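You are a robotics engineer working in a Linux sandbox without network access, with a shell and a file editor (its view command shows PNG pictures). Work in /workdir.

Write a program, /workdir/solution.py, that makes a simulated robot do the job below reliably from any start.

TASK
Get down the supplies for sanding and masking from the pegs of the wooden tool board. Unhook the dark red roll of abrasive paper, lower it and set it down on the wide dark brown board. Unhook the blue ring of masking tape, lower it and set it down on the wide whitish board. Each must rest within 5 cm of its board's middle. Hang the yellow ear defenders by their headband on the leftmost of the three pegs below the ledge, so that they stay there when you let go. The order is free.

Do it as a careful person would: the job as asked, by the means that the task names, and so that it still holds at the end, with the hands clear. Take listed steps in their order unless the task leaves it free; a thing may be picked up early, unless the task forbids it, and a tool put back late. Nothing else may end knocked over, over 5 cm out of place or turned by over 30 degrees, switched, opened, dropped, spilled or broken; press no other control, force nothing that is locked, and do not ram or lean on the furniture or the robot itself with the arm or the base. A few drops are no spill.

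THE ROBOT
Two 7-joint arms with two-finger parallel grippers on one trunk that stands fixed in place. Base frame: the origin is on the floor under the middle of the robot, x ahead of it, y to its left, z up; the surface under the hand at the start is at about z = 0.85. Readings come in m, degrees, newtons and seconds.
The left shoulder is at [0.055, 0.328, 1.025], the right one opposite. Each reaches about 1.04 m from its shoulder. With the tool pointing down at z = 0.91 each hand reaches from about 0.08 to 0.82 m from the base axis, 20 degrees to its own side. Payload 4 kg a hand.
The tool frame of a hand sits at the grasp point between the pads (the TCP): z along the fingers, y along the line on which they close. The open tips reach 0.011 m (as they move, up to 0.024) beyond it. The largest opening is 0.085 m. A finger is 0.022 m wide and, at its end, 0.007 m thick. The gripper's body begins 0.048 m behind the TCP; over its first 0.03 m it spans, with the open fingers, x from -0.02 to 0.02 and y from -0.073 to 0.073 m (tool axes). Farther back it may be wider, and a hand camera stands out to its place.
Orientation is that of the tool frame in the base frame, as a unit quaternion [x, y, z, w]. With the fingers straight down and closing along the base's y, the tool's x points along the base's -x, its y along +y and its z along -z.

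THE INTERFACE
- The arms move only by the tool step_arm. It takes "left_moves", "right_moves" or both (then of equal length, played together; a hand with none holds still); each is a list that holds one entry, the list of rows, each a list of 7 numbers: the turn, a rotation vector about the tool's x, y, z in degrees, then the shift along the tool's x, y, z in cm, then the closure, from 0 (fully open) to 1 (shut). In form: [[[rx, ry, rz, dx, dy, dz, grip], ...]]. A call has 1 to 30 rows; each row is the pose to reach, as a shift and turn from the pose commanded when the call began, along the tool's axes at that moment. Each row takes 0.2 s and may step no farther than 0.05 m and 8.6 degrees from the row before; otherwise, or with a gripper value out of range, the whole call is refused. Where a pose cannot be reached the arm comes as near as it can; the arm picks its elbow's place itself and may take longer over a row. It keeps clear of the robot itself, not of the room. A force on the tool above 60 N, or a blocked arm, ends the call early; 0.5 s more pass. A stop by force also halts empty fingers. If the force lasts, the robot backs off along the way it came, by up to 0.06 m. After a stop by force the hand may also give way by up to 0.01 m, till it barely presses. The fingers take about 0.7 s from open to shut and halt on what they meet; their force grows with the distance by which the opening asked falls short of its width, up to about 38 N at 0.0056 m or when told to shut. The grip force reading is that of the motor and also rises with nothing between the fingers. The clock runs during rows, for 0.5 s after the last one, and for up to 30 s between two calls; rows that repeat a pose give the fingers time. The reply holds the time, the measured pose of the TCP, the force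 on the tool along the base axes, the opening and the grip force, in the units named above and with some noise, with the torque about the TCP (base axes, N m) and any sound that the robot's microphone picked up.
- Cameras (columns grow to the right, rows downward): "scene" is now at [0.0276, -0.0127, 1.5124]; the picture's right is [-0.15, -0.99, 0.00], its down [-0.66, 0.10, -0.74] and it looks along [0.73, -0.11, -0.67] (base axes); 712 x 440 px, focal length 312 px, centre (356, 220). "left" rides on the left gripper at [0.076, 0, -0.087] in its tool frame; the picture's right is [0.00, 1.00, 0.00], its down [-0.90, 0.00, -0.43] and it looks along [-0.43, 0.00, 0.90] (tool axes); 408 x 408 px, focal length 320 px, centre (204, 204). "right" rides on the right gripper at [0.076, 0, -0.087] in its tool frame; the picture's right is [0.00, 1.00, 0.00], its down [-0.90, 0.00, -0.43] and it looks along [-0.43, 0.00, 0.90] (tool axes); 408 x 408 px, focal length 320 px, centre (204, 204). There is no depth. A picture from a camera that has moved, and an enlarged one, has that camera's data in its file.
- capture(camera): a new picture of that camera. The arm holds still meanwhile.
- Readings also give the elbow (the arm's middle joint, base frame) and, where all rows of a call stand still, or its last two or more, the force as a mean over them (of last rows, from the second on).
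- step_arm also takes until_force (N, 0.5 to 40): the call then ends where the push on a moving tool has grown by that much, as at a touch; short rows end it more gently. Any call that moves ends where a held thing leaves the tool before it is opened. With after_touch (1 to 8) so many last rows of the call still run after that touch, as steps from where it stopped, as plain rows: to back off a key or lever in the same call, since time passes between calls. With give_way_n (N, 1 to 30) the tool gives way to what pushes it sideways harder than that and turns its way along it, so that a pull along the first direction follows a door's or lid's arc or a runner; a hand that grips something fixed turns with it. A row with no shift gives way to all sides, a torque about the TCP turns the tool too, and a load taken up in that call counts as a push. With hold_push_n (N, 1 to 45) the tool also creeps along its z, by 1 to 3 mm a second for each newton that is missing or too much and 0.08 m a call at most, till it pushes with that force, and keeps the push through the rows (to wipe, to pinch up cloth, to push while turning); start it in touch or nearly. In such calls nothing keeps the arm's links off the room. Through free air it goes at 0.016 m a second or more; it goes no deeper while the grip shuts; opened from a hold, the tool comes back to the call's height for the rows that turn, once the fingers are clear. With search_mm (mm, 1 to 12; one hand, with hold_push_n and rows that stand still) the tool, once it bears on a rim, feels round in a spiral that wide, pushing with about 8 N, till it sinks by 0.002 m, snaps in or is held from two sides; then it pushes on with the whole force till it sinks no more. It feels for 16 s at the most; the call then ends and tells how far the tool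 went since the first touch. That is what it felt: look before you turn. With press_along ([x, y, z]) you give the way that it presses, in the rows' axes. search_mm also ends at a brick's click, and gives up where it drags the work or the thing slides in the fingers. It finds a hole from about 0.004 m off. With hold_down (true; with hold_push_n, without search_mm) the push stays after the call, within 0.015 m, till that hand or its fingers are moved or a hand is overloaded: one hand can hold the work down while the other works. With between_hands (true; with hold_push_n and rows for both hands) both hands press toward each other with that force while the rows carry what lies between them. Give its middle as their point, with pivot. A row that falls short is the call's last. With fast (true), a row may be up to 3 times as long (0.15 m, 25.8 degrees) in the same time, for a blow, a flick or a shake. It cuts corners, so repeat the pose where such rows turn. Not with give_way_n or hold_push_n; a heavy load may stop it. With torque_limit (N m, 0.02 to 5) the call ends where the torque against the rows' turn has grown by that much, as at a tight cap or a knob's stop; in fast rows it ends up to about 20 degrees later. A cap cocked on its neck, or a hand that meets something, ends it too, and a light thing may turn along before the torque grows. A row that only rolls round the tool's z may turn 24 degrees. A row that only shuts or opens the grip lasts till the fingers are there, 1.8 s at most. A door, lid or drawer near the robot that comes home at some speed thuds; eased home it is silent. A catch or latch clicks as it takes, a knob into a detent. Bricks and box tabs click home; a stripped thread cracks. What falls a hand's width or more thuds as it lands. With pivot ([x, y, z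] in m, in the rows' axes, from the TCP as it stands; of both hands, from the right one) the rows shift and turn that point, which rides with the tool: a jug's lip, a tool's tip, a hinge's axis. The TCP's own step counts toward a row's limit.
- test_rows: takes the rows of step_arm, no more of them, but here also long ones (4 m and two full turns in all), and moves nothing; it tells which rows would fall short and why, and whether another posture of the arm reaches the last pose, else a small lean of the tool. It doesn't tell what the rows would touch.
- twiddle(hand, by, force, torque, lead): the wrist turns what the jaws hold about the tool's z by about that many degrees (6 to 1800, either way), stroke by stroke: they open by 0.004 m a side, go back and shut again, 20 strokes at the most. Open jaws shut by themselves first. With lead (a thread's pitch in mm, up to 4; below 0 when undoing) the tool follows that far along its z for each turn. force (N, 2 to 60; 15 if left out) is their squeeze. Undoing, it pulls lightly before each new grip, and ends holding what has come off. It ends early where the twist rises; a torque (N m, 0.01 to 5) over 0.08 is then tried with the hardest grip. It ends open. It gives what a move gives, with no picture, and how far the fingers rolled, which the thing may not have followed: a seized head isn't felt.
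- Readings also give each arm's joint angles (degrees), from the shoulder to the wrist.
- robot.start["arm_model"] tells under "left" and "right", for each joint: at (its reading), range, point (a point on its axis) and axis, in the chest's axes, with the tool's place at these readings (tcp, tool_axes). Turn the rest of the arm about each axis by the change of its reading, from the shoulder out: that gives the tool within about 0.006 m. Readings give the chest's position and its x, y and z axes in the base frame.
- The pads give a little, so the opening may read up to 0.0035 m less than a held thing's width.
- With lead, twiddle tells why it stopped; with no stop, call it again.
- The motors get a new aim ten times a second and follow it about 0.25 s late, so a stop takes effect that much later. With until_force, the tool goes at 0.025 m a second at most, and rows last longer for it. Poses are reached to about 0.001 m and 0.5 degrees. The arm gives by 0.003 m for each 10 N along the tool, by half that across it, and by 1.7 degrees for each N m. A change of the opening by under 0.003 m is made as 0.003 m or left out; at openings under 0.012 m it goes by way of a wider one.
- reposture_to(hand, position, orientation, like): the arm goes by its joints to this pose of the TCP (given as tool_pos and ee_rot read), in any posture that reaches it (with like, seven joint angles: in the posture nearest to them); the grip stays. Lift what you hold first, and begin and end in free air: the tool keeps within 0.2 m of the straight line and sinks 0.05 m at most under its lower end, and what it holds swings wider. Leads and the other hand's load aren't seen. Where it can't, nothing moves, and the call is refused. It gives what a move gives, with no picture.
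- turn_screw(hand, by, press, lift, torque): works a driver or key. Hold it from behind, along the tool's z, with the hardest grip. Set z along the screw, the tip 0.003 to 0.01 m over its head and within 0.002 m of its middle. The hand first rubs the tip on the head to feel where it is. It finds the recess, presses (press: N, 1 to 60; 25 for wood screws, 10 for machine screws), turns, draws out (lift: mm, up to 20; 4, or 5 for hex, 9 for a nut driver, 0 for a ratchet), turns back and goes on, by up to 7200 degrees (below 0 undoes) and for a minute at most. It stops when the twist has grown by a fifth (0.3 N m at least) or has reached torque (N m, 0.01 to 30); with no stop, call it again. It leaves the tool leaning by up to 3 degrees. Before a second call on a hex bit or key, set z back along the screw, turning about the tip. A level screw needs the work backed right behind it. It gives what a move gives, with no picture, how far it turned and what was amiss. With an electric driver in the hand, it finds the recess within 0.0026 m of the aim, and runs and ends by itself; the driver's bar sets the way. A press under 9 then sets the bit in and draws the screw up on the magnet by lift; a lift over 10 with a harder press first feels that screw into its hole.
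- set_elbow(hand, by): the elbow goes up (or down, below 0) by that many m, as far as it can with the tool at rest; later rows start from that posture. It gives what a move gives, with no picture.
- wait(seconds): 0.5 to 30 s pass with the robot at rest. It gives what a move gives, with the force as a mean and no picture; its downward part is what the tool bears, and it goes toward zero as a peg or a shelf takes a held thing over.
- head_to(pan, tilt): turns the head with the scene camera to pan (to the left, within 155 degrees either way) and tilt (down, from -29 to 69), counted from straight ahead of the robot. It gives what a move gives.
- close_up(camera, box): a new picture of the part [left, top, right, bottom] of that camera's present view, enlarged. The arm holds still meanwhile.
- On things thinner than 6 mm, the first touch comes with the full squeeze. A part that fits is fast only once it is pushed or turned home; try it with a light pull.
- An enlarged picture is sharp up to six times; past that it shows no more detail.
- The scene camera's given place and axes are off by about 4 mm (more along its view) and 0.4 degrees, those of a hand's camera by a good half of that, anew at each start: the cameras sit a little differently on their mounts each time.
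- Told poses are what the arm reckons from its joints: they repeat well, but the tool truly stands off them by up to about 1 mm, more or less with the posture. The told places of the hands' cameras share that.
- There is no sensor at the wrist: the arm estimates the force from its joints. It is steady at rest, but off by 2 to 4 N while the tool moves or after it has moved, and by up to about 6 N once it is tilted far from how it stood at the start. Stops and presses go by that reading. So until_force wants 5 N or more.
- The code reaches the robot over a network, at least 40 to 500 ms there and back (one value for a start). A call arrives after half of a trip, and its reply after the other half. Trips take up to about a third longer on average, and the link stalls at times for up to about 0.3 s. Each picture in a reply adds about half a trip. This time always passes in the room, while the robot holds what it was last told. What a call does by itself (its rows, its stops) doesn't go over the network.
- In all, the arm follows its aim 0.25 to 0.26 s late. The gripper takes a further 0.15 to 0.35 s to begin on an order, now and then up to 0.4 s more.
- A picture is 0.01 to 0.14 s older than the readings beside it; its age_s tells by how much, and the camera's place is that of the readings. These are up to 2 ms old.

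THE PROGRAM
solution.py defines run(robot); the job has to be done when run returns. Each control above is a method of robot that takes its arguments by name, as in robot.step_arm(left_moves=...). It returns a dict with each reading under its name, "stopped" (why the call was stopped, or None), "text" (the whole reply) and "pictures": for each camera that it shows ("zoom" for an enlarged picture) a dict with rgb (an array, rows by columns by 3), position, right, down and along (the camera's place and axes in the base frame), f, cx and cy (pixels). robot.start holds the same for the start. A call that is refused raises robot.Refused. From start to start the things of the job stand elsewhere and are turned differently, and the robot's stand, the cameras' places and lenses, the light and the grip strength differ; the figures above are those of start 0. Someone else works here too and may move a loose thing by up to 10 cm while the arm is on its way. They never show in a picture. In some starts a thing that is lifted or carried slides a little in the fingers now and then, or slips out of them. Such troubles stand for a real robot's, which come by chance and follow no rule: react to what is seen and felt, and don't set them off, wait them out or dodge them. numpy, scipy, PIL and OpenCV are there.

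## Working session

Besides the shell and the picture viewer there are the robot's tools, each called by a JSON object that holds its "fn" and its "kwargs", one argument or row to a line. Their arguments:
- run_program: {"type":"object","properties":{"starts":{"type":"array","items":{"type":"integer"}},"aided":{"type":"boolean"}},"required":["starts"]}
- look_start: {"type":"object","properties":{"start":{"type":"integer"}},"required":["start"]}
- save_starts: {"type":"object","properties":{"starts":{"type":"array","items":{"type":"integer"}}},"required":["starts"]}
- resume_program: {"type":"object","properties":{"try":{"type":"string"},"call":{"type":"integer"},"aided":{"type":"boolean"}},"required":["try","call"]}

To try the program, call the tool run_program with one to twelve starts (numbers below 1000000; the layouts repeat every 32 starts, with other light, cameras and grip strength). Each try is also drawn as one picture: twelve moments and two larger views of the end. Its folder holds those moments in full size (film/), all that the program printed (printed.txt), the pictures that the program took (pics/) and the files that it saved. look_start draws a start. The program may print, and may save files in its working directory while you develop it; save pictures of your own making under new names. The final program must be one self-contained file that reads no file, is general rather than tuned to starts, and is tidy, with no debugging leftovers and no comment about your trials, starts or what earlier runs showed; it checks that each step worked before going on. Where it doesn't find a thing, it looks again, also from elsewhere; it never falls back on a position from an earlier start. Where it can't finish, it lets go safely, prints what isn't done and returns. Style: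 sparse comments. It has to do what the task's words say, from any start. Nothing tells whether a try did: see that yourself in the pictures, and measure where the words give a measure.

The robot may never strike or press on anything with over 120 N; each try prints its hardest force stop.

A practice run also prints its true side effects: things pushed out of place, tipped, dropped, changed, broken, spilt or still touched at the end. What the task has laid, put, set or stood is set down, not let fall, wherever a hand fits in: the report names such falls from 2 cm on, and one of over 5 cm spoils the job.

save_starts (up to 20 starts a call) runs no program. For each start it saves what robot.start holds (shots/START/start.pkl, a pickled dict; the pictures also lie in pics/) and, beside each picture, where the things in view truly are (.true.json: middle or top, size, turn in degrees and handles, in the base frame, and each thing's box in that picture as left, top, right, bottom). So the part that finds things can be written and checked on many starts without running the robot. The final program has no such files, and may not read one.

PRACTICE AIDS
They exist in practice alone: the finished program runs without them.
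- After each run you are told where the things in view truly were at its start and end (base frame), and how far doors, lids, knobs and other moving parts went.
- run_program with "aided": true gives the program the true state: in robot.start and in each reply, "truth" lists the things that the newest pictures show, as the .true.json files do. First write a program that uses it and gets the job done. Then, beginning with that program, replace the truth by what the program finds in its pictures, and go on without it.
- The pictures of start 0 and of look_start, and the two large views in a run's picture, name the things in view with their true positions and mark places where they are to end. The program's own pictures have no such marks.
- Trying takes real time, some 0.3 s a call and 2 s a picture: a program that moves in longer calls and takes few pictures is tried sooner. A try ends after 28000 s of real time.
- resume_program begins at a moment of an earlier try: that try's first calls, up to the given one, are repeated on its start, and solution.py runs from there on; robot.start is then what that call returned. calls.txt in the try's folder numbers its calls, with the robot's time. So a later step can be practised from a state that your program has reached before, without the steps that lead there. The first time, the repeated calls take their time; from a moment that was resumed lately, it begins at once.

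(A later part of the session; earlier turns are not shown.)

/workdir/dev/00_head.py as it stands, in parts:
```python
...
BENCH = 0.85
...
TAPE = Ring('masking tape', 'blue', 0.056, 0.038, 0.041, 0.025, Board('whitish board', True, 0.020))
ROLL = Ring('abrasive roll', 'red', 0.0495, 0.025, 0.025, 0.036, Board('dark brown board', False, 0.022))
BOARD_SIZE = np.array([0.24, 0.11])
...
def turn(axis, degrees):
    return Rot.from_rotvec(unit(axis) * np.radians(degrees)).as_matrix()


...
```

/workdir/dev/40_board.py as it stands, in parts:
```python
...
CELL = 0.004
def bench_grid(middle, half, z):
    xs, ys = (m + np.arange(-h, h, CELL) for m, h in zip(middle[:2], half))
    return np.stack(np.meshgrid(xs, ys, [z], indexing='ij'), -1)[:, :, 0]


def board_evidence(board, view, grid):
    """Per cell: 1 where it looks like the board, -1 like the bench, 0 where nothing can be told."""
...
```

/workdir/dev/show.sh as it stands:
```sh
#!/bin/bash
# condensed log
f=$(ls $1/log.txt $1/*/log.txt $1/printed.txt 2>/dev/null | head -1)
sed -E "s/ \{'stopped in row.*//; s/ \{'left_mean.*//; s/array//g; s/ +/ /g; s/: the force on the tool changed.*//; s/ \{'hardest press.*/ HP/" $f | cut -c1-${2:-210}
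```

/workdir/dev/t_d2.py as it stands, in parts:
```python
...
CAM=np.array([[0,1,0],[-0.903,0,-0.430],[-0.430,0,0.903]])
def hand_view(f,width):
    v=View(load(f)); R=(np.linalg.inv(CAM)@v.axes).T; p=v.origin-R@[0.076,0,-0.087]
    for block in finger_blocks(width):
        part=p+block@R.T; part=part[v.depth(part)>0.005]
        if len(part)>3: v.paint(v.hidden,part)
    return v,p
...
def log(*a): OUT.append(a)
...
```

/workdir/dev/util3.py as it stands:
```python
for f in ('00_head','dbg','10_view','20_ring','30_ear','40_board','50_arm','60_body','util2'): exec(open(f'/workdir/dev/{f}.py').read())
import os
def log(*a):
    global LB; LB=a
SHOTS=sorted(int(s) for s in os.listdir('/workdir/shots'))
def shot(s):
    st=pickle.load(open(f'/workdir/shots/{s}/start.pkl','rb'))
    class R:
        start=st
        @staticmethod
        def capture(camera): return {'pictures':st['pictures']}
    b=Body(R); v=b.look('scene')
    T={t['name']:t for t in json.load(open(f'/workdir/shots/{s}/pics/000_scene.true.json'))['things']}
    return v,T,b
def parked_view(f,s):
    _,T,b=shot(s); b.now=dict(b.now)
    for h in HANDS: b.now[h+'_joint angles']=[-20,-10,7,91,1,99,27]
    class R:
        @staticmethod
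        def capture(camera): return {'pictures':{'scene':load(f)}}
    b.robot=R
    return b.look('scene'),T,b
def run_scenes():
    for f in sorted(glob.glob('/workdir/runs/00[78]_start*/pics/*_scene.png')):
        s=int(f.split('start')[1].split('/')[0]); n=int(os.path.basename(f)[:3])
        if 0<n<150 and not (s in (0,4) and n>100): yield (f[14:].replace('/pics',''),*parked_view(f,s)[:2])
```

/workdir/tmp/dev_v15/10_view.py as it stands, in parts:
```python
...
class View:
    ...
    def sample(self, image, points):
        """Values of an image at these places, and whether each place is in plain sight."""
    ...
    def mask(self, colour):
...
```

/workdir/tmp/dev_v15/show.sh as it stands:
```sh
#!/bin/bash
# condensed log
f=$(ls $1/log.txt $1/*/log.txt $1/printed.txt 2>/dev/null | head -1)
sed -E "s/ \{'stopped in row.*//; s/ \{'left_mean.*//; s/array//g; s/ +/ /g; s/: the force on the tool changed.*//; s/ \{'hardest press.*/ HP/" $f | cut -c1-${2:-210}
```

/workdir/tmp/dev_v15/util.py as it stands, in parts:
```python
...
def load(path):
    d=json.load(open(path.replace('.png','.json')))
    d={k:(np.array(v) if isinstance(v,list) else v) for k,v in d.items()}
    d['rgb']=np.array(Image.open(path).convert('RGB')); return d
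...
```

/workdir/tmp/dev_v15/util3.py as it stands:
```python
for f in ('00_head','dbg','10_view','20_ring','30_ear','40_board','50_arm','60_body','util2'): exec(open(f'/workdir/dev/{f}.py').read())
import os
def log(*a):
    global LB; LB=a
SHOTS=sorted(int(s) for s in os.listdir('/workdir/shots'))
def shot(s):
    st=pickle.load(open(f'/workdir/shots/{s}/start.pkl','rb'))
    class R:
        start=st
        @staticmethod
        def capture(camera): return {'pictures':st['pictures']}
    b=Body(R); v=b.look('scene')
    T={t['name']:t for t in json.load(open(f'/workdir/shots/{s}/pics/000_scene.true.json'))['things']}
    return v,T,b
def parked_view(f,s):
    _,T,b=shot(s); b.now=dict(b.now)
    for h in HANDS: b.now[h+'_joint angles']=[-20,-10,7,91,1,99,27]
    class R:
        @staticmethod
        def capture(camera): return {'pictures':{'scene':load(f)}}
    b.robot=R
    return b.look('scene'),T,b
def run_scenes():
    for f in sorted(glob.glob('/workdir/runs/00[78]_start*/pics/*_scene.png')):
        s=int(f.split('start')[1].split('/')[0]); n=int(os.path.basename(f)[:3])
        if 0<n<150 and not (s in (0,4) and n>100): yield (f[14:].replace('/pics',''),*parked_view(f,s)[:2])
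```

```bash
cd /workdir; cat dev/30_ear*; ls runs; ls runs/018_start37 runs/018_start37/pics | head -120
```

```text
# ---------------------------------------------------------------- ear defenders

# Their own frame: origin in the middle of the headband's arc, y toward its crown, z across the band.
BAND_RADIUS, BAND_HALF_WIDTH, CUP_DROP = 0.054, 0.016, 0.0835
HOOK_DEPTH = 0.026
DEFENDER_BALLS = np.array([[0.03, -CUP_DROP, 0, 0.052], [-0.03, -CUP_DROP, 0, 0.052], [0, 0.02, 0, 0.045]])


def band_point(degrees, radius=BAND_RADIUS):
    return radius * np.array([np.sin(np.radians(degrees)), np.cos(np.radians(degrees)), 0])


def defender_pieces():
    """Convex pieces as (points, label): 1 is black, 2 is yellow."""
    def section(degrees):
        half = BAND_HALF_WIDTH * min(1, (142 - abs(degrees)) / 55)
        return [band_point(degrees, BAND_RADIUS + r) + Z * z for r in (-0.0025, 0.0025) for z in (-half, half)]

    def cup(*slices):
        return np.vstack([circle(np.zeros(3), X, size, 16) * [1, 0.05, 0.041] + [x, -CUP_DROP, 0]
                          for x, size in slices])

    steps = np.linspace(-112, 112, 13)
    pieces = [(np.array(section(a) + section(b)), 1) for a, b in zip(steps, steps[1:])]
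    for side in ([1, 1, 1], [-1, 1, 1]):
        pieces.append((cup((0.0135, 0.9), (0.018, 0.97), (0.0275, 0.97)) * side, 1))
        pieces.append((cup((0.0275, 1), (0.035, 1), (0.051, 0.875), (0.059, 0.59)) * side, 2))
    return pieces


DEFENDERS = defender_pieces()
DEFENDER_POINTS = np.vstack([points for points, _ in DEFENDERS])


def lying(x, y, yaw):
    """Their pose when they lie on the bench, on both cups and the band's edge."""
    return np.array([x, y, BENCH + 0.026]), turn(Z, yaw) @ turn(X, -10.5)


def hanging(peg):
    """Their pose on the peg with this tip, the cups held a little away from the wall."""
    axes = turn(Y, 8) @ frame(-X, Z)
    return peg - axes[:, 2] * HOOK_DEPTH - axes[:, 1] * (BAND_RADIUS - 0.004 - PEG_RADIUS), axes


def hanging_askew(peg, pitch, yaw):
    """A pose on the peg, turned about the crown and drawn off the wall, and how far the crown is behind the tip."""
    origin, axes = hanging(peg)
    crown, spin = origin + axes @ band_point(0), turn(Z, yaw) @ turn(Y, -pitch)
    origin, turned = crown + spin @ (origin - crown), spin @ axes
    drawn = max(origin[0] + (DEFENDER_POINTS @ turned[0]).max() + 0.006 - peg[0] - PEG_LENGTH, 0)
    return (origin + axes[:, 2] * drawn, turned), HOOK_DEPTH - drawn


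def nudged(pose, x):
    return pose[0] + x[:3], Rot.from_rotvec(x[3:]).as_matrix() @ pose[1]


def draw_defenders(view, origin, axes):
    image = np.zeros(view.shape, np.uint8)
    placed = [(origin + points @ axes.T, label) for points, label in DEFENDERS]
    for points, label in sorted(placed, key=lambda piece: -np.linalg.norm(piece[0].mean(0) - view.origin)):
        if view.depth(points).min() > 0.01:
            view.paint(image, points, label)
    return image


def colour_areas(view, pose, near):
    """Square centimetres of their black and of their yellow parts that show that colour, less those that don't."""
    image = draw_defenders(view, *pose)
    x, y, w, h = cv2.boundingRect(image)
    box = np.s_[y:y + h, x:x + w]
    agree = [colour[box][image[box] == label].sum() for label, colour in ((1, view.black), (2, view.yellow))]
    return np.array(agree) * (100 * view.depth(near) / view.f) ** 2


def defenders_score(views, pose, near):
    return np.mean([colour_areas(view, pose, near) @ [2, 1] for view in views])


def defenders_match(view, pose):
    """Share of their visible black parts, or of the yellow ones if less, that has the right colour."""
    image = draw_defenders(view, *pose) * (1 - view.hidden)
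    black, yellow = image == 1, image == 2
    share = (view.black[black] > -0.5).sum() / max(black.sum(), 100)
    return min(share, (view.yellow[yellow] > -0.5).mean()) if yellow.sum() > 0.5 * black.sum() + 1 else share


def fit_lying(views, pose):
    origin, axes = pose
    start = np.array([*origin[:2], np.degrees(np.arctan2(-axes[0, 1], axes[1, 1]))])
    return lying(*start + climb(lambda d: defenders_score(views, lying(*start + d), origin), [0.008, 0.008, 6], 2))


def lowest(pose):
    return pose[0][2] + (DEFENDER_POINTS @ pose[1][2]).min()


def fit_loose(views, pose, on_bench):
    steps = np.array([0.008] * 3 + [0.15] * 3)

    def score(d):
        new = nudged(pose, d)
        afloat = max(abs(lowest(new) - BENCH - 0.015) - 0.015, 0) if on_bench else 0
        return defenders_score(views, new, pose[0]) - 0.05 * ((d / steps) ** 2).sum() - 2000 * afloat

    return nudged(pose, climb(score, steps, 3))


def refit_defenders(views, pose):
    """Flat on the bench unless another pose is clearly the better one."""
    flat = fit_lying(views, pose)
    raised = flat[0] + 0.025 * unit(views[-1].origin - flat[0]), flat[1]
    fits = [flat] + [fit_loose(views, start, True) for start in (pose, raised)]
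    scores = [defenders_score(views, fit, pose[0]) for fit in fits]
    log('refit', len(views), np.round(scores, 1), [round(min(defenders_match(v, fit) for v in views), 2) for fit in fits], [fit[0] for fit in fits])  #D
    scores[0] += 0.07 * abs(scores[0])
    return fits[np.argmax(scores)]


def find_defenders(view, near=None):
    """Their pose on or just over the bench, or None."""
    def evidence(pose):
        areas = colour_areas(view, pose, pose[0])
        return min(areas @ [2, 1], 5 * areas.min())

    count, _, stats, middles = cv2.connectedComponentsWithStats(view.mask('yellow'))
    fits = []
    for i in 1 + np.argsort(-stats[1:count, cv2.CC_STAT_AREA])[:8]:
        cup = view.at_height(middles[i], BENCH + 0.05)
        area = stats[i, cv2.CC_STAT_AREA] * (view.depth(cup) / view.f) ** 2
        if 3e-4 < area < 0.012 and 0.16 < cup[0] < 1.05 and (near is None or np.linalg.norm(cup - near) < 0.3):
            guesses = [lying(*(cup + turn(Z, yaw) @ [side, CUP_DROP, 0])[:2], yaw)
                       for yaw in range(0, 360, 15) for side in (-0.043, 0.043)]
            guesses.sort(key=lambda pose: -defenders_score([view], pose, cup))
            fits += [fit_lying([view], pose) for pose in guesses[:3]]
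    if not fits:
        return None
    pose = refit_defenders([view], max(fits, key=evidence))
    log('defenders', pose[0], pose[1][:, 1], pose[1][:, 2], round(defenders_match(view, pose), 2), colour_areas(view, pose, pose[0]), evidence(pose))  #D
    return pose if defenders_match(view, pose) > 0.55 and evidence(pose) > 40 else None


def track_defenders(views, pose):
    """Their pose from all these views together. Views from before they were moved are thrown out."""
    while True:
        seen = refit_defenders(views, pose)
        log('track', seen[0], seen[1][:, 1], seen[1][:, 2], [round(defenders_match(view, seen), 2) for view in views])  #D
        if min(defenders_match(view, seen) for view in views) > 0.75:
            return seen
        if len(views) == 1:
            return find_defenders(views[0], pose[0])
        del views[:-1]


def fit_held_band(view, tool, held):
    """Their pose in the tool frame after the band has slid or turned between the pads."""
    pad = Z * 0.012

    def pose(x):
        spin = Rot.from_rotvec(x[2:]).as_matrix()
        return pad + spin @ (held[0] - pad) + [x[0], 0, x[1]], spin @ held[1]

    steps = np.array([0.004, 0.004, 0.08, 0.08, 0.08])
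    best = pose(climb(lambda x: defenders_score([view], placed(tool, pose(x)), tool[0]) - 0.1 * ((x / steps) ** 2).sum(),
                      steps, 2))
    log('held', best[0], round(apart(best, held), 4), Rot.from_matrix(best[1] @ held[1].T).as_rotvec(degrees=True), round(defenders_match(view, placed(tool, best)), 2))  #D
    return best if defenders_match(view, placed(tool, best)) > 0.6 else held


def on_peg(view, peg):
    pose = fit_loose([view], hanging(peg), False)
    crown, wanted = (placed(p, (band_point(0), np.eye(3)))[0] for p in (pose, hanging(peg)))
    log('on_peg', crown - wanted, round(defenders_match(view, pose), 2), angle(pose[1][:, 1], Z))  #D
    return defenders_match(view, pose) > 0.55 and np.linalg.norm(crown - wanted) < 0.05


def band_grasp(degrees, lean):
    """Tool pose in their frame for a pinch on the band, beside its crown and with the camera on the crown's side."""
    radial = unit(band_point(degrees))
    axes = frame(-Z, radial * np.sign(degrees)) @ turn(Y, lean)
    return radial * 0.052 + Z * 0.003 - axes[:, 2] * 0.0115, axes


003_start0
004_start0
005_start0
006_start0
007_start0
007_start1
007_start2
008_start0
008_start3
008_start4
008_start5
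008_start6
008_start7
008_start8
008_start9
009_start0
010_start0
011_start3
015_start10
015_start11
015_start12
015_start13
015_start14
015_start15
015_start16
015_start17
015_start18
015_start19
015_start4
015_start6
016_start0
016_start1
016_start10
016_start18
016_start2
016_start3
016_start5
016_start7
016_start8
016_start9
017_start32
017_start33
017_start36
017_start42
017_start44
017_start45
018_start34
018_start37
018_start38
018_start45
018_start47
018_start51
runs/018_start37:
calls.txt
film
film.png
log.txt
pics
printed.txt
solution.py

runs/018_start37/pics:
000_left.json
000_left.png
000_right.json
000_right.png
000_scene.json
000_scene.png
005_scene.json
005_scene.png
006_zoom.json
006_zoom.png
007_zoom.json
007_zoom.png
008_zoom.json
008_zoom.png
009_zoom.json
009_zoom.png
012_right.json
012_right.png
015_right.json
015_right.png
018_right.json
018_right.png
030_right.json
030_right.png
032_right.json
032_right.png
035_right.json
035_right.png
037_right.json
037_right.png
042_right.json
042_right.png
044_right.json
044_right.png
047_right.json
047_right.png
051_right.json
051_right.png
053_right.json
053_right.png
055_right.json
055_right.png
068_scene.json
068_scene.png
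069_zoom.json
069_zoom.png
072_right.json
072_right.png
075_right.json
075_right.png
078_right.json
078_right.png
086_right.json
086_right.png
088_right.json
088_right.png
096_right.json
096_right.png
099_scene.json
099_scene.png
100_zoom.json
100_zoom.png
103_right.json
103_right.png
106_right.json
106_right.png
108_right.json
108_right.png
121_right.json
121_right.png
122_scene.json
122_scene.png
125_right.json
125_right.png
134_right.json
134_right.png
136_scene.json
136_scene.png
137_zoom.json
137_zoom.png
140_right.json
140_right.png
143_right.json
143_right.png
147_right.json
147_right.png
150_right.json
150_right.png
152_right.json
152_right.png
158_right.json
158_right.png
167_scene.json
167_scene.png
168_zoom.json
168_zoom.png
170_scene.json
170_scene.png
171_zoom.json
171_zoom.png
173_scene.json
173_scene.png
174_zoom.json
174_zoom.png
176_scene.json
176_scene.png
177_zoom.json
177_zoom.png
179_scene.json
179_scene.png
```

```bash
cd /workdir; grep -n -E "board|TROUBLE|look|capture" runs/018_start37/log.txt | cut -c1-200 | head -80; echo; grep -n -E "board|TROUBLE" runs/018_start34/log.txt | cut -c1-200 | head -60
```

```text
7:board whitish board (1.3194233, array([ 0.554, -0.272,  0.87 ]), array([0.1045, 0.9945, 0.    ]))
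27:board whitish board (0.601752333019406, array([ 0.54, -0.35,  0.87]), array([0.1045, 0.9945, 0.    ]))
30:board whitish board (0.4213363059802449, array([ 0.55 , -0.272,  0.87 ]), array([0.1564, 0.9877, 0.    ]))
33:board whitish board (0.8126971672357917, array([ 0.548, -0.27 ,  0.87 ]), array([0.1045, 0.9945, 0.    ]))
36:board whitish board (0.6206821916188072, array([ 0.542, -0.32 ,  0.87 ]), array([0.1045, 0.9945, 0.    ]))
41:board whitish board (0.4707248923863241, array([ 0.548, -0.27 ,  0.87 ]), array([0.1045, 0.9945, 0.    ]))
44:board whitish board (0.6989295808598488, array([ 0.55 , -0.268,  0.87 ]), array([0.1045, 0.9945, 0.    ]))
47:board whitish board (0.6265892245386128, array([ 0.54 , -0.318,  0.87 ]), array([0.1564, 0.9877, 0.    ]))
52:board whitish board (0.5644937847881628, array([ 0.55 , -0.272,  0.87 ]), array([0.1045, 0.9945, 0.    ]))
53:TROUBLE at t 73.0 masking tape onto the whitish board it cannot be set down on the whitish board
66:board whitish board (0.850487, array([ 0.55 , -0.272,  0.87 ]), array([0.1045, 0.9945, 0.    ]))
83:board whitish board (0.7501904694363565, array([ 0.548, -0.27 ,  0.87 ]), array([0.1045, 0.9945, 0.    ]))
86:board whitish board (0.6448631612584086, array([ 0.546, -0.272,  0.87 ]), array([0.1045, 0.9945, 0.    ]))
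93:board whitish board (0.7075980035588234, array([ 0.548, -0.27 ,  0.87 ]), array([0.1045, 0.9945, 0.    ]))
96:board dark brown board (1.1397747, array([ 0.498, -0.564,  0.872]), array([0.9945, 0.1045, 0.    ]))
117:board dark brown board (0.048868629150101636, array([ 0.496, -0.566,  0.872]), array([0.9945, 0.1045, 0.    ]))
118:board dark brown board (1.1651935457076164, array([ 0.504, -0.562,  0.872]), array([0.9986, 0.0523, 0.    ]))
124:board dark brown board (0.6673176021189653, array([ 0.502, -0.572,  0.872]), array([0.9877, 0.1564, 0.    ]))
131:board dark brown board (1.074241611175248, array([ 0.5  , -0.57 ,  0.872]), array([0.9877, 0.1564, 0.    ]))
161:TROUBLE at t 253.6 ear defenders onto the leftmost peg it slipped out of the fingers
166:TROUBLE at t 263.1 ear defenders onto the leftmost peg it is out of reach
169:TROUBLE at t 267.4 ear defenders onto the leftmost peg it is out of reach
172:TROUBLE at t 271.7 ear defenders onto the leftmost peg it is out of reach
175:TROUBLE at t 276.1 ear defenders onto the leftmost peg it is out of reach
178:TROUBLE at t 280.3 ear defenders onto the leftmost peg it is out of reach
181:TROUBLE at t 284.5 ear defenders onto the leftmost peg it is out of reach
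182:board whitish board (0.8334222, array([ 0.55 , -0.272,  0.87 ]), array([0.1045, 0.9945, 0.    ]))
184:board dark brown board (0.6861853, array([ 0.498, -0.56 ,  0.872]), array([0.9877, 0.1564, 0.    ]))

7:board whitish board (1.3841839, array([0.542, 0.128, 0.87 ]), array([0.1045, 0.9945, 0.    ]))
28:board whitish board (0.8450995635143393, array([0.552, 0.13 , 0.87 ]), array([0.1045, 0.9945, 0.    ]))
31:board whitish board (0.725227209739396, array([0.554, 0.128, 0.87 ]), array([0.1045, 0.9945, 0.    ]))
38:board whitish board (0.9498296109959573, array([0.552, 0.13 , 0.87 ]), array([0.1045, 0.9945, 0.    ]))
41:board dark brown board (1.346657, array([ 0.382, -0.124,  0.872]), array([0.809 , 0.5878, 0.    ]))
61:board dark brown board (0.635133433614374, array([ 0.412, -0.166,  0.872]), array([0.8387, 0.5446, 0.    ]))
64:board dark brown board (0.4503401050467106, array([ 0.394, -0.132,  0.872]), array([0.809 , 0.5878, 0.    ]))
67:board dark brown board (0.7486840216443031, array([ 0.392, -0.13 ,  0.872]), array([0.809 , 0.5878, 0.    ]))
70:board dark brown board (0.5983490595960789, array([ 0.41 , -0.168,  0.872]), array([0.9511, 0.309 , 0.    ]))
77:board dark brown board (0.7403209508141755, array([ 0.392, -0.126,  0.872]), array([0.809 , 0.5878, 0.    ]))
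82:board dark brown board (0.785525414161393, array([ 0.394, -0.128,  0.872]), array([0.809 , 0.5878, 0.    ]))
85:board dark brown board (0.6291130433225803, array([ 0.412, -0.166,  0.872]), array([0.9511, 0.309 , 0.    ]))
92:board dark brown board (0.7793825710201536, array([ 0.39 , -0.128,  0.872]), array([0.809 , 0.5878, 0.    ]))
93:TROUBLE at t 143.8 abrasive roll onto the dark brown board it cannot be set down on the dark brown board
106:board dark brown board (0.93402314, array([ 0.378, -0.124,  0.872]), array([0.809 , 0.5878, 0.    ]))
123:TROUBLE at t 190.4 abrasive roll onto the dark brown board it slipped out of the fingers
126:board dark brown board (1.017732, array([ 0.378, -0.124,  0.872]), array([0.809 , 0.5878, 0.    ]))
143:TROUBLE at t 223.4 abrasive roll onto the dark brown board it slipped out of the fingers
146:board dark brown board (0.93568045, array([ 0.382, -0.124,  0.872]), array([0.809 , 0.5878, 0.    ]))
163:board dark brown board (0.8741097172722665, array([ 0.396, -0.126,  0.872]), array([0.809 , 0.5878, 0.    ]))
166:board dark brown board (0.5815081922337504, array([ 0.394, -0.128,  0.872]), array([0.809 , 0.5878, 0.    ]))
173:board dark brown board (0.5219834125019465, array([ 0.5  , -0.106,  0.872]), array([-0.4067,  0.9135,  0.    ]))
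175:TROUBLE at t 271.1 abrasive roll onto the dark brown board it does not lie in the middle of the dark brown board
177:board dark brown board (0.9578022, array([ 0.378, -0.124,  0.872]), array([0.809 , 0.5878, 0.    ]))
221:board whitish board (0.94371074, array([0.542, 0.128, 0.87 ]), array([0.1045, 0.9945, 0.    ]))
223:board dark brown board (0.9555408, array([ 0.378, -0.124,  0.872]), array([0.809 , 0.5878, 0.    ]))
```

```bash
cd /workdir; ls runs/018_start34/pics | grep png | tr '\n' ' '; cat > dev/t_b4.py <<'E'
exec(open('/workdir/dev/t_d2.py').read().split("if __name__")[0])
if os.path.exists('/workdir/tmp/over.py') and 'over' in sys.argv: exec(open('/workdir/tmp/over.py').read())
def panel(f,width,board,c):
    v,p=hand_view(f,width)
    grid=bench_grid(c,(0.27,0.27),BENCH+board.height)
    ev=board_evidence(board,v,grid)
    rgb,seen=v.sample(v.rgb,grid)
    m=-(v.warmth + 0.15 * v.light) / 0.15 if board.pale else (v.purple - 0.03 * v.light) / 0.11
    lv,_=v.sample(cv2.GaussianBlur(m,(0,0),1.2),grid)
    lv=np.clip((lv-np.percentile(lv[seen],30)+1)/3,0,1)*255*seen
    ims=[v.rgb]+[cv2.resize(np.ascontiguousarray(a[::-1,::-1]).astype(np.uint8),(408,408),interpolation=0) for a in (rgb*seen[...,None],np.dstack([lv]*3),np.dstack([ev*127+128]*3))]
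    return np.hstack(ims)
if __name__=='__main__':
    from PIL import Image
    rows=[panel('runs/018_start37/pics/%s_right.png'%n,w,TAPE.board,np.array([.55,-.27])) for n,w in (('030',.017),('037',.017))]
    Image.fromarray(np.vstack(rows)).save('tmp/a.png')
E
python3 dev/t_b4.py
```

```text
000_left.png 000_right.png 000_scene.png 005_scene.png 006_zoom.png 007_zoom.png 008_zoom.png 009_zoom.png 012_left.png 015_left.png 017_left.png 030_left.png 032_left.png 041_left.png 044_scene.png 045_zoom.png 048_right.png 051_right.png 054_right.png 066_right.png 068_right.png 070_right.png 073_right.png 078_right.png 082_right.png 084_right.png 089_right.png 090_right.png 092_right.png 105_scene.png 106_zoom.png 108_right.png 111_right.png 113_right.png 128_scene.png 129_zoom.png 131_right.png 134_right.png 136_right.png 150_scene.png 151_zoom.png 152_zoom.png 153_zoom.png 155_right.png 158_right.png 160_right.png 167_right.png 169_right.png 177_right.png 181_scene.png 182_zoom.png 183_zoom.png 186_left.png 188_left.png 192_left.png 195_left.png 197_left.png 202_left.png 206_left.png 208_left.png 218_left.png 220_scene.png 221_zoom.png 222_zoom.png 223_zoom.png 
```

View /workdir/tmp/a.png

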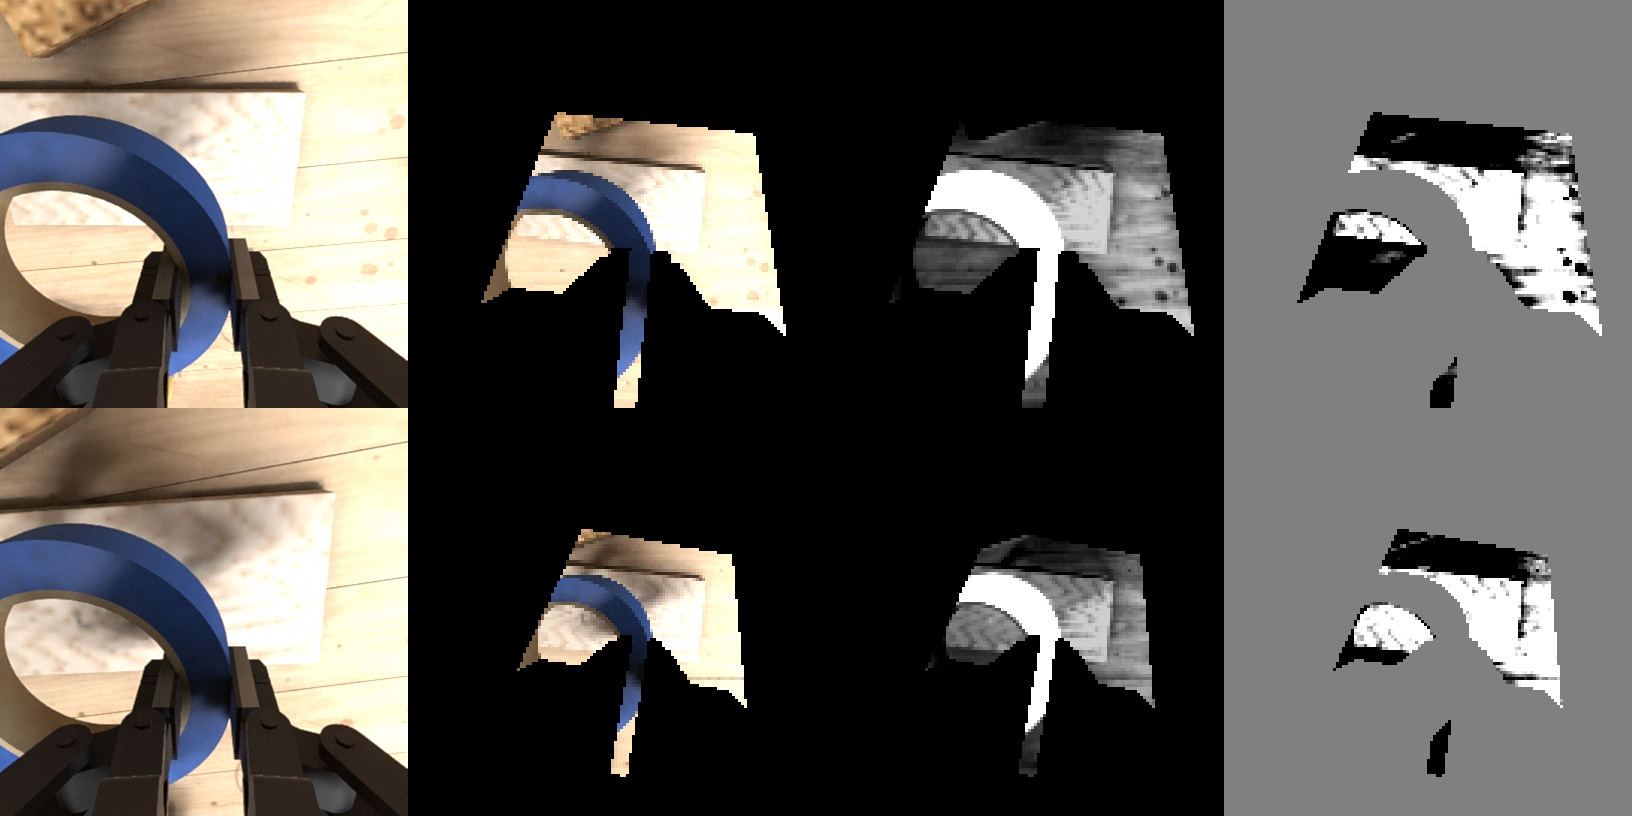

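```bash
cd /workdir; cat > tmp/p.py <<'E'
import sys; __name__='x'
exec(open('/workdir/dev/t_b4.py').read())
from PIL import Image
rows=[panel('runs/018_start34/pics/%s_right.png'%n,w,ROLL.board,np.array([.391,-.124])) for n,w in (('066',.025),('073',.025),('177',.085))]
Image.fromarray(np.vstack(rows)).save('tmp/a.png')
E
python3 tmp/p.py
```

```text
(no output)
```

View /workdir/tmp/a.png

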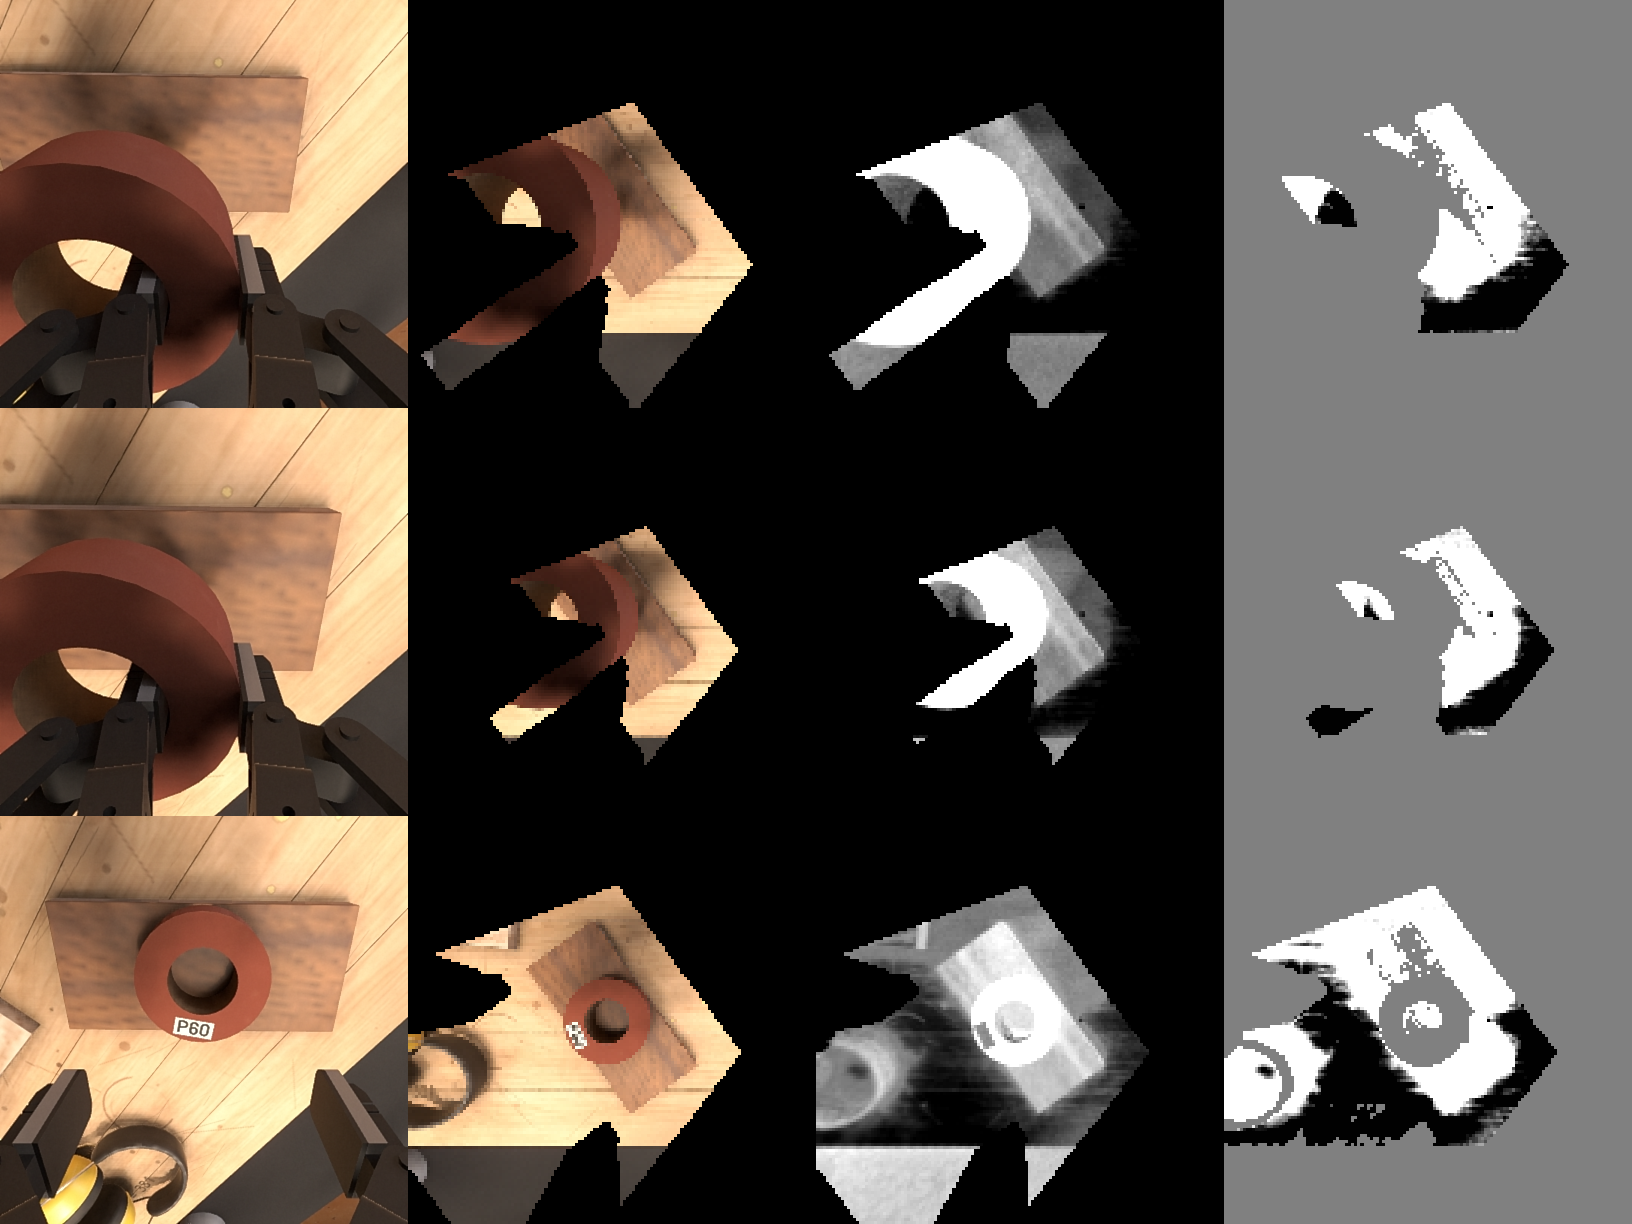

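```bash
cd /workdir; cat > dev/t_b5.py <<'E'
exec(open('/workdir/dev/t_d2.py').read().split("if __name__")[0])
def truth(s):
    return {t['name']:t for t in json.load(open(f'/workdir/shots/{s%32}/pics/000_scene.true.json'))['things']}
def dataset(pattern='runs/0[1-9][0-9]_start*'):
    for run in sorted(glob.glob(pattern)):
        if int(run[5:8])<15: continue
        s=int(run.split('start')[1]); T=truth(s)
        for f in sorted(glob.glob(run+'/pics/*_[lr]*t.png')):
            if f.split('/')[-1].startswith('000'): continue
            d=json.load(open(f[:-4]+'.json')); R=(np.linalg.inv(CAM)@np.array([d[k] for k in('right','down','along')])).T
            p=np.array(d['position'])-R@[0.076,0,-0.087]
            for r,k in ((TAPE,'ash board'),(ROLL,'walnut board')):
                if k not in T: continue
                c=np.array([*T[k]['centre'][:2],BENCH+r.board.height]); L=turn(Z,T[k]['yaw'])@X
                if R[2,2]<-.85 and np.linalg.norm((p-c)[:2])<.075 and .95<p[2]<1.06:
                    opened=abs(np.linalg.norm(p-c)-.17)<.006 and np.linalg.norm(np.cross(p-c,R[:,2]))<.02
                    yield f,r,c,L,(.085 if opened else .02 if r is TAPE else .027)
if __name__=='__main__':
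    import matplotlib; matplotlib.use('Agg'); import matplotlib.pyplot as plt
E
python3 -c "import matplotlib" ; cat > tmp/p.py <<'E'
__name__='x'
exec(open('/workdir/dev/t_b5.py').read())
D=list(dataset()); print(len(D), Counter((d[1].name,d[4]) for d in D))
from PIL import Image
W=400
def plot(sets,xr,yr):
    im=np.full((W,W,3),255,np.uint8)
    for (x,y),col in sets:
        u=((x-xr[0])/(xr[1]-xr[0])*W).astype(int); v=((yr[1]-y)/(yr[1]-yr[0])*W).astype(int)
        ok=(u>=0)&(u<W)&(v>=0)&(v<W); im[v[ok],u[ok]]=col
    for t in np.arange(np.ceil(yr[0]*10),yr[1]*10)/10: v=int((yr[1]-t)/(yr[1]-yr[0])*W); im[min(v,W-1),:8]=0; cv2.putText(im,f'{t:.1f}',(9,v+3),0,.3,(0,0,0))
    im[:,-1]=0; im[-1]=0
    return im
rows=[]
for run in ('018_start37','018_start34','015_start12','016_start3'):
    P={0:[],1:[],2:[]}
    for f,r,c,L,w in D:
        if run+'/' not in f: continue
        v,p=hand_view(f,w); grid=bench_grid(c,(.16,.16),c[2])
        val,seen=v.sample(np.log(cv2.GaussianBlur(v.rgb.astype(np.float32),(0,0),1.5)+4),grid)
        oth,_=v.sample(cv2.dilate(v.mask('blue')|v.mask('red')|v.mask('yellow'),np.ones((25,25))).astype(np.float32),grid)
        b=(np.abs((grid-c)@np.column_stack([L,np.cross(Z,L)]))-BOARD_SIZE/2).max(-1); seen&=oth<.1
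        P[0].append(val[seen&(b>.015)&(b<.05)]); P[1 if r is TAPE else 2].append(val[seen&(b<-.01)])
    P=[np.vstack(P[k]) for k in range(3)]; cols=[(0,160,0),(0,0,255),(255,0,0)]
    rows.append(np.hstack([plot([((a[:,1],fn(*a.T)),c) for a,c in zip(P,cols)],(3.5,5.6),yr) for fn,yr in ((lambda r,g,b:r-g,(-.05,.65)),(lambda r,g,b:g-b,(-.05,.65)),(lambda r,g,b:r-b,(0,1.1)),(lambda r,g,b:r+b-2*g,(-.3,.3)))]))
Image.fromarray(np.vstack(rows)).save('tmp/a.png')
E
python3 tmp/p.py
```

```text
262 Counter({('masking tape', 0.02): 112, ('abrasive roll', 0.027): 82, ('masking tape', 0.085): 34, ('abrasive roll', 0.085): 34})Traceback (most recent call last):
  File "<string>", line 1, in <module>
    import matplotlib
ModuleNotFoundError: No module named 'matplotlib'
```

View /workdir/tmp/a.png

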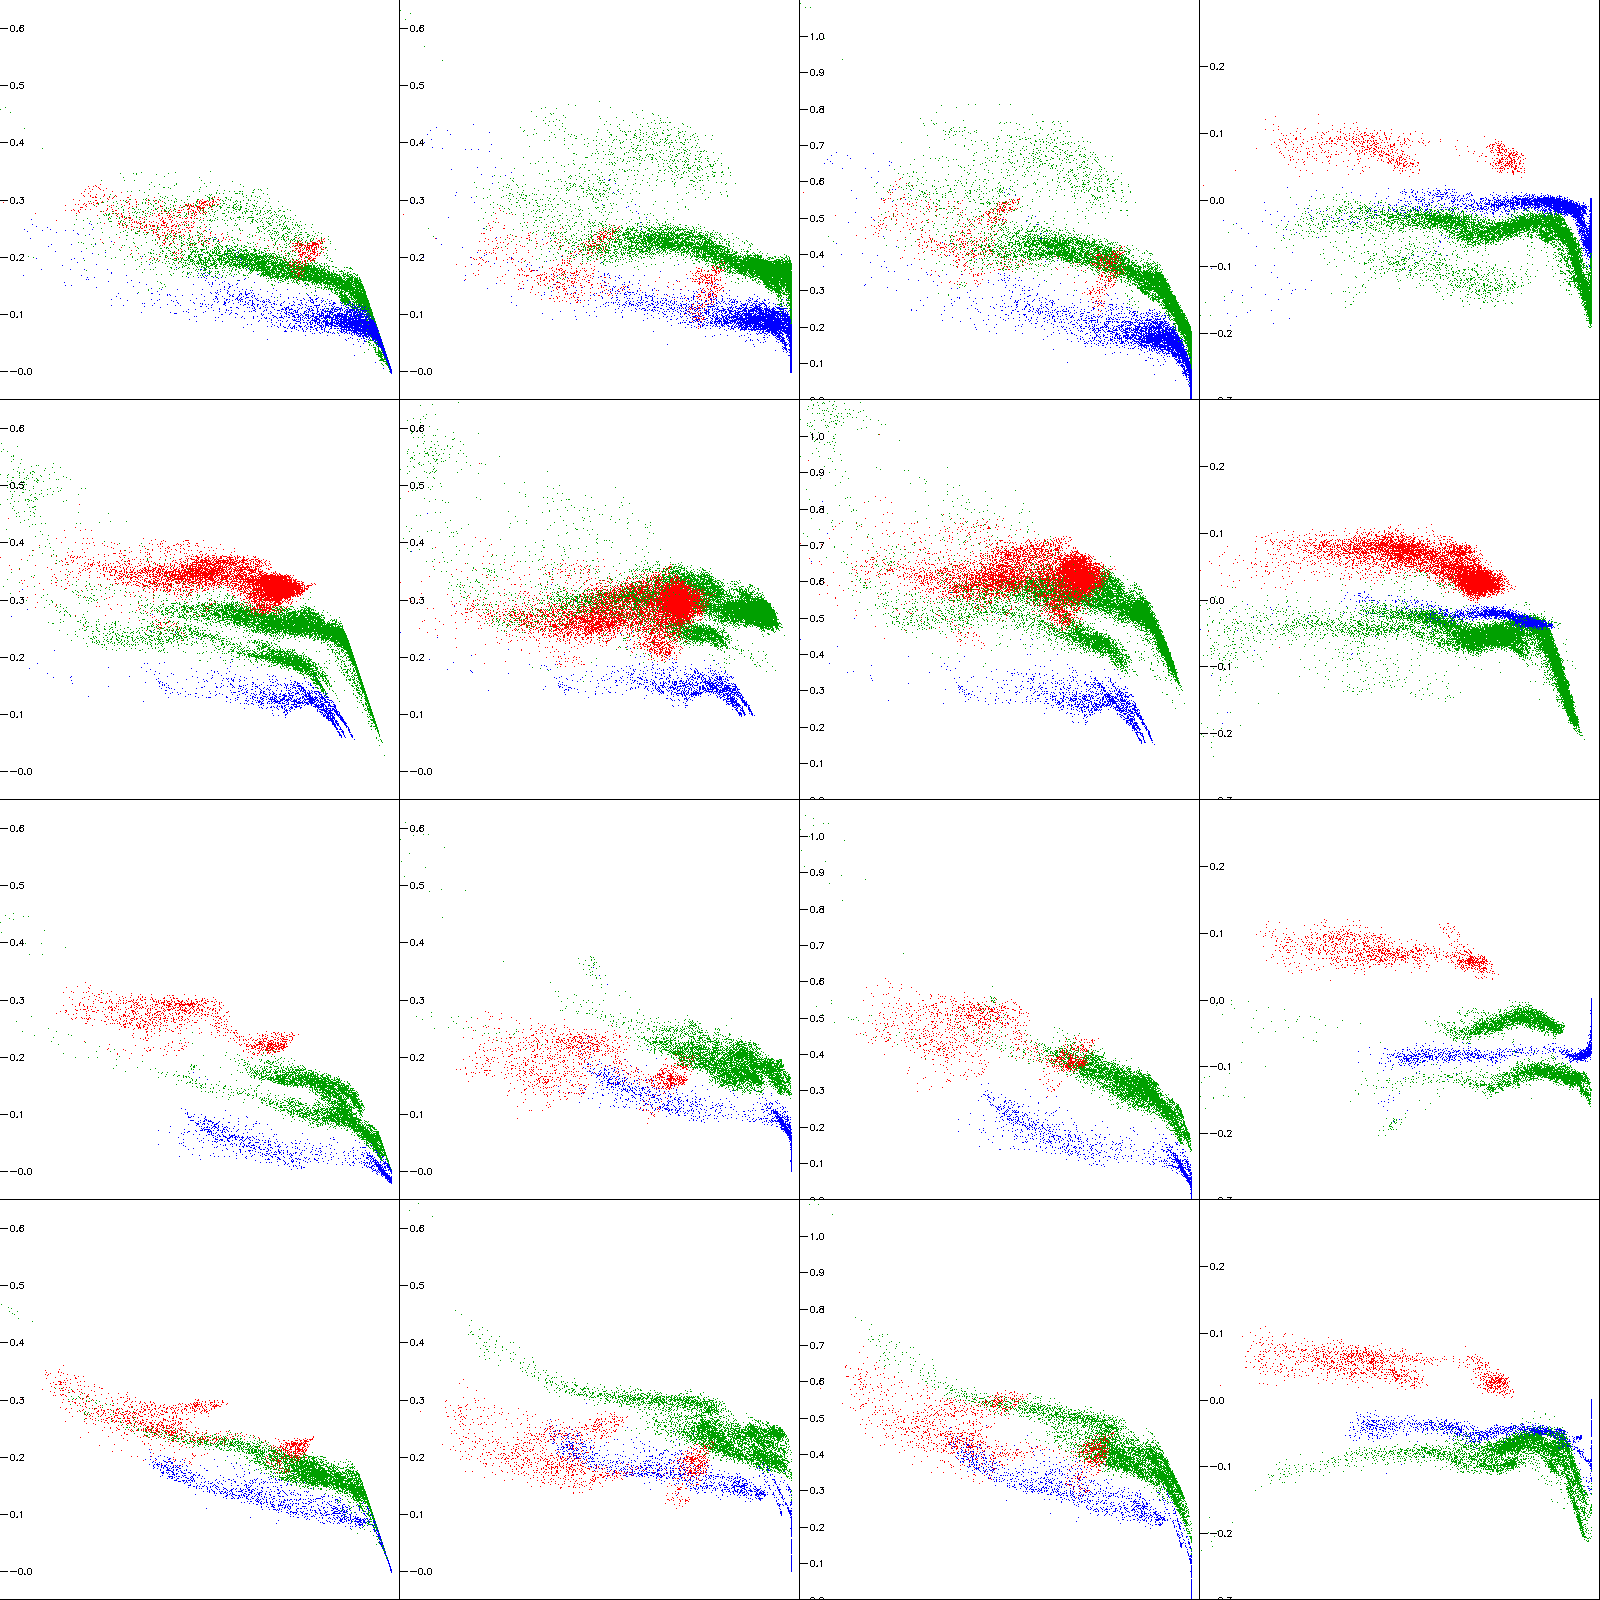

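```bash
cd /workdir; sed -i '/^if __name__/,$d' dev/t_b5.py; cat > tmp/over.py <<'E'
def board_measure(board, view, grid):
    if board.pale:
        measure = -(view.warmth + 0.15 * view.light) / 0.15
    else:
        measure = (view.purple - 0.03 * view.light) / 0.11
    other = view.mask('blue') | view.mask('red') | view.mask('yellow') | (view.tint < -0.3) & (view.light < 5.2) | (view.light < 3.3)
    layers = np.dstack([cv2.GaussianBlur(measure, (0, 0), 1.2), cv2.dilate(other, np.ones((5, 5)))])
    values, seen = view.sample(layers.astype(np.float32), grid)
    return values[..., 0], seen & (values[..., 1] < 0.5)

def board_steps(level, seen):
    clear = cv2.erode(seen.astype(np.uint8), np.ones((5, 5)))
    k = np.outer([1, 1, 0, -1, -1], [1, 1, 1]) / 6
    return np.dstack([cv2.filter2D(level, -1, k) * clear, cv2.filter2D(level, -1, k.T) * clear]), clear

def edge_scores(board, views, grid, yaws):
    S = [board_steps(*board_measure(board, v, grid)) for v in views]
    cells = bench_grid(np.zeros(2), (0.16, 0.16), 0)
    out=[]
    for yaw in yaws:
        axes = turn(Z, yaw)[:2, :2]
        local = cells[..., :2] @ axes
        score = 0
        for k, side in product((0, 1), (1, -1)):
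            edge = np.maximum(1 - np.abs(side * local[..., k] - BOARD_SIZE[k] / 2) / CELL, 0) * (np.abs(local[..., 1 - k]) < BOARD_SIZE[1 - k] / 2)
            step = sum(np.clip((side * s @ axes[:, k] - P0) * P1, -P2, 1) * clear for s, clear in S)
            score = score + cv2.filter2D(step.astype(np.float32), -1, edge * CELL / (2 * BOARD_SIZE.sum()) * (WK if k==0 else 1), borderType=cv2.BORDER_CONSTANT)
        out.append(score)
    return np.array(out)
def area_scores(board, views, grid, yaws):
    evidence = sum(board_evidence(board, view, grid) for view in views)
    like, unlike = np.minimum(evidence, 3 * evidence), np.minimum(-0.7 * evidence, -1.4 * evidence)
    cells = bench_grid(np.zeros(2), (0.16, 0.16), 0); out=[]
    for yaw in yaws:
        axes = turn(Z, yaw)
        beyond = (np.abs(cells @ axes[:, :2]) - BOARD_SIZE / 2).max(-1)
        out.append(sum(cv2.filter2D(image, -1, part * CELL ** 2 / BOARD_SIZE.prod(), borderType=cv2.BORDER_CONSTANT)
                    for image, part in ((like, beyond < 0), (unlike, (beyond > 0.004) & (beyond < 0.024)))))
    return np.array(out)
P0,P1,P2,WK=0.2,4,1,1.5
E
cat > dev/t_b6.py <<'E'
__name__='x'
exec(open('/workdir/dev/t_b5.py').read()); exec(open('/workdir/tmp/over.py').read())
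if len(sys.argv)>1: exec(sys.argv[1])
from multiprocessing import Pool
cv2.setNumThreads(1)
def one(d):
    f,r,c,L,w=d; v,p=hand_view(f,w); grid=bench_grid(c,(.27,.27),c[2]); yaws=np.arange(0,180,3)
    A,E=area_scores(r.board,[v],grid,yaws),edge_scores(r.board,[v],grid,yaws)
    dist=np.linalg.norm(grid-c,axis=-1); o=[]
    for S in (A,E,0.3*A+E,0.6*A+E):
        S=S.max(0); i=np.argmax(S); o.append((S[dist<.015].max(),S[(dist>.03)&(dist<.15)].max(),dist.flat[i]))
    return f[5:].replace('/pics',''),r.board.name,w,o
import __main__; one.__module__='__main__'
R=Pool(2).map(one,list(dataset()))
for k,n in enumerate(('area','edge','mix.3','mix.6')):
    m=np.array([r[3][k] for r in R]); print(n,'wrong',(m[:,2]>.025).sum(),'true pct',np.percentile(m[:,0],[0,2,5,25,50]).round(2),'margin pct',np.percentile(m[:,0]-m[:,1],[0,2,5,25,50]).round(2),'err',np.percentile(m[:,2],[50,90]).round(3))
    for i in np.argsort(m[:,0]-m[:,1])[:10]: print('    ',*R[i][:3],m[i].round(3))
E
nproc; time python3 dev/t_b6.py
```

```text
2Traceback (most recent call last):
  File "/workdir/dev/t_b6.py", line 14, in <module>
    R=Pool(2).map(one,list(dataset()))
    return self._map_async(func, iterable, mapstar, chunksize).get()
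           ~~~~~~~~~~~~~~~~~~~~~~~~~~~~~~~~~~~~~~~~~~~~~~~~~~~~~~~^^
    raise self._value
    put(task)
    ~~~^^^^^^
    self._send_bytes(_ForkingPickler.dumps(obj))
                     ~~~~~~~~~~~~~~~~~~~~~^^^^^
    cls(buf, protocol).dump(obj)
    ~~~~~~~~~~~~~~~~~~~~~~~^^^^^
_pickle.PicklingError: Can't pickle <class 'x.Ring'>: import of module 'x' failed

real	0m0.480s
user	0m0.568s
sys	0m0.066s
```

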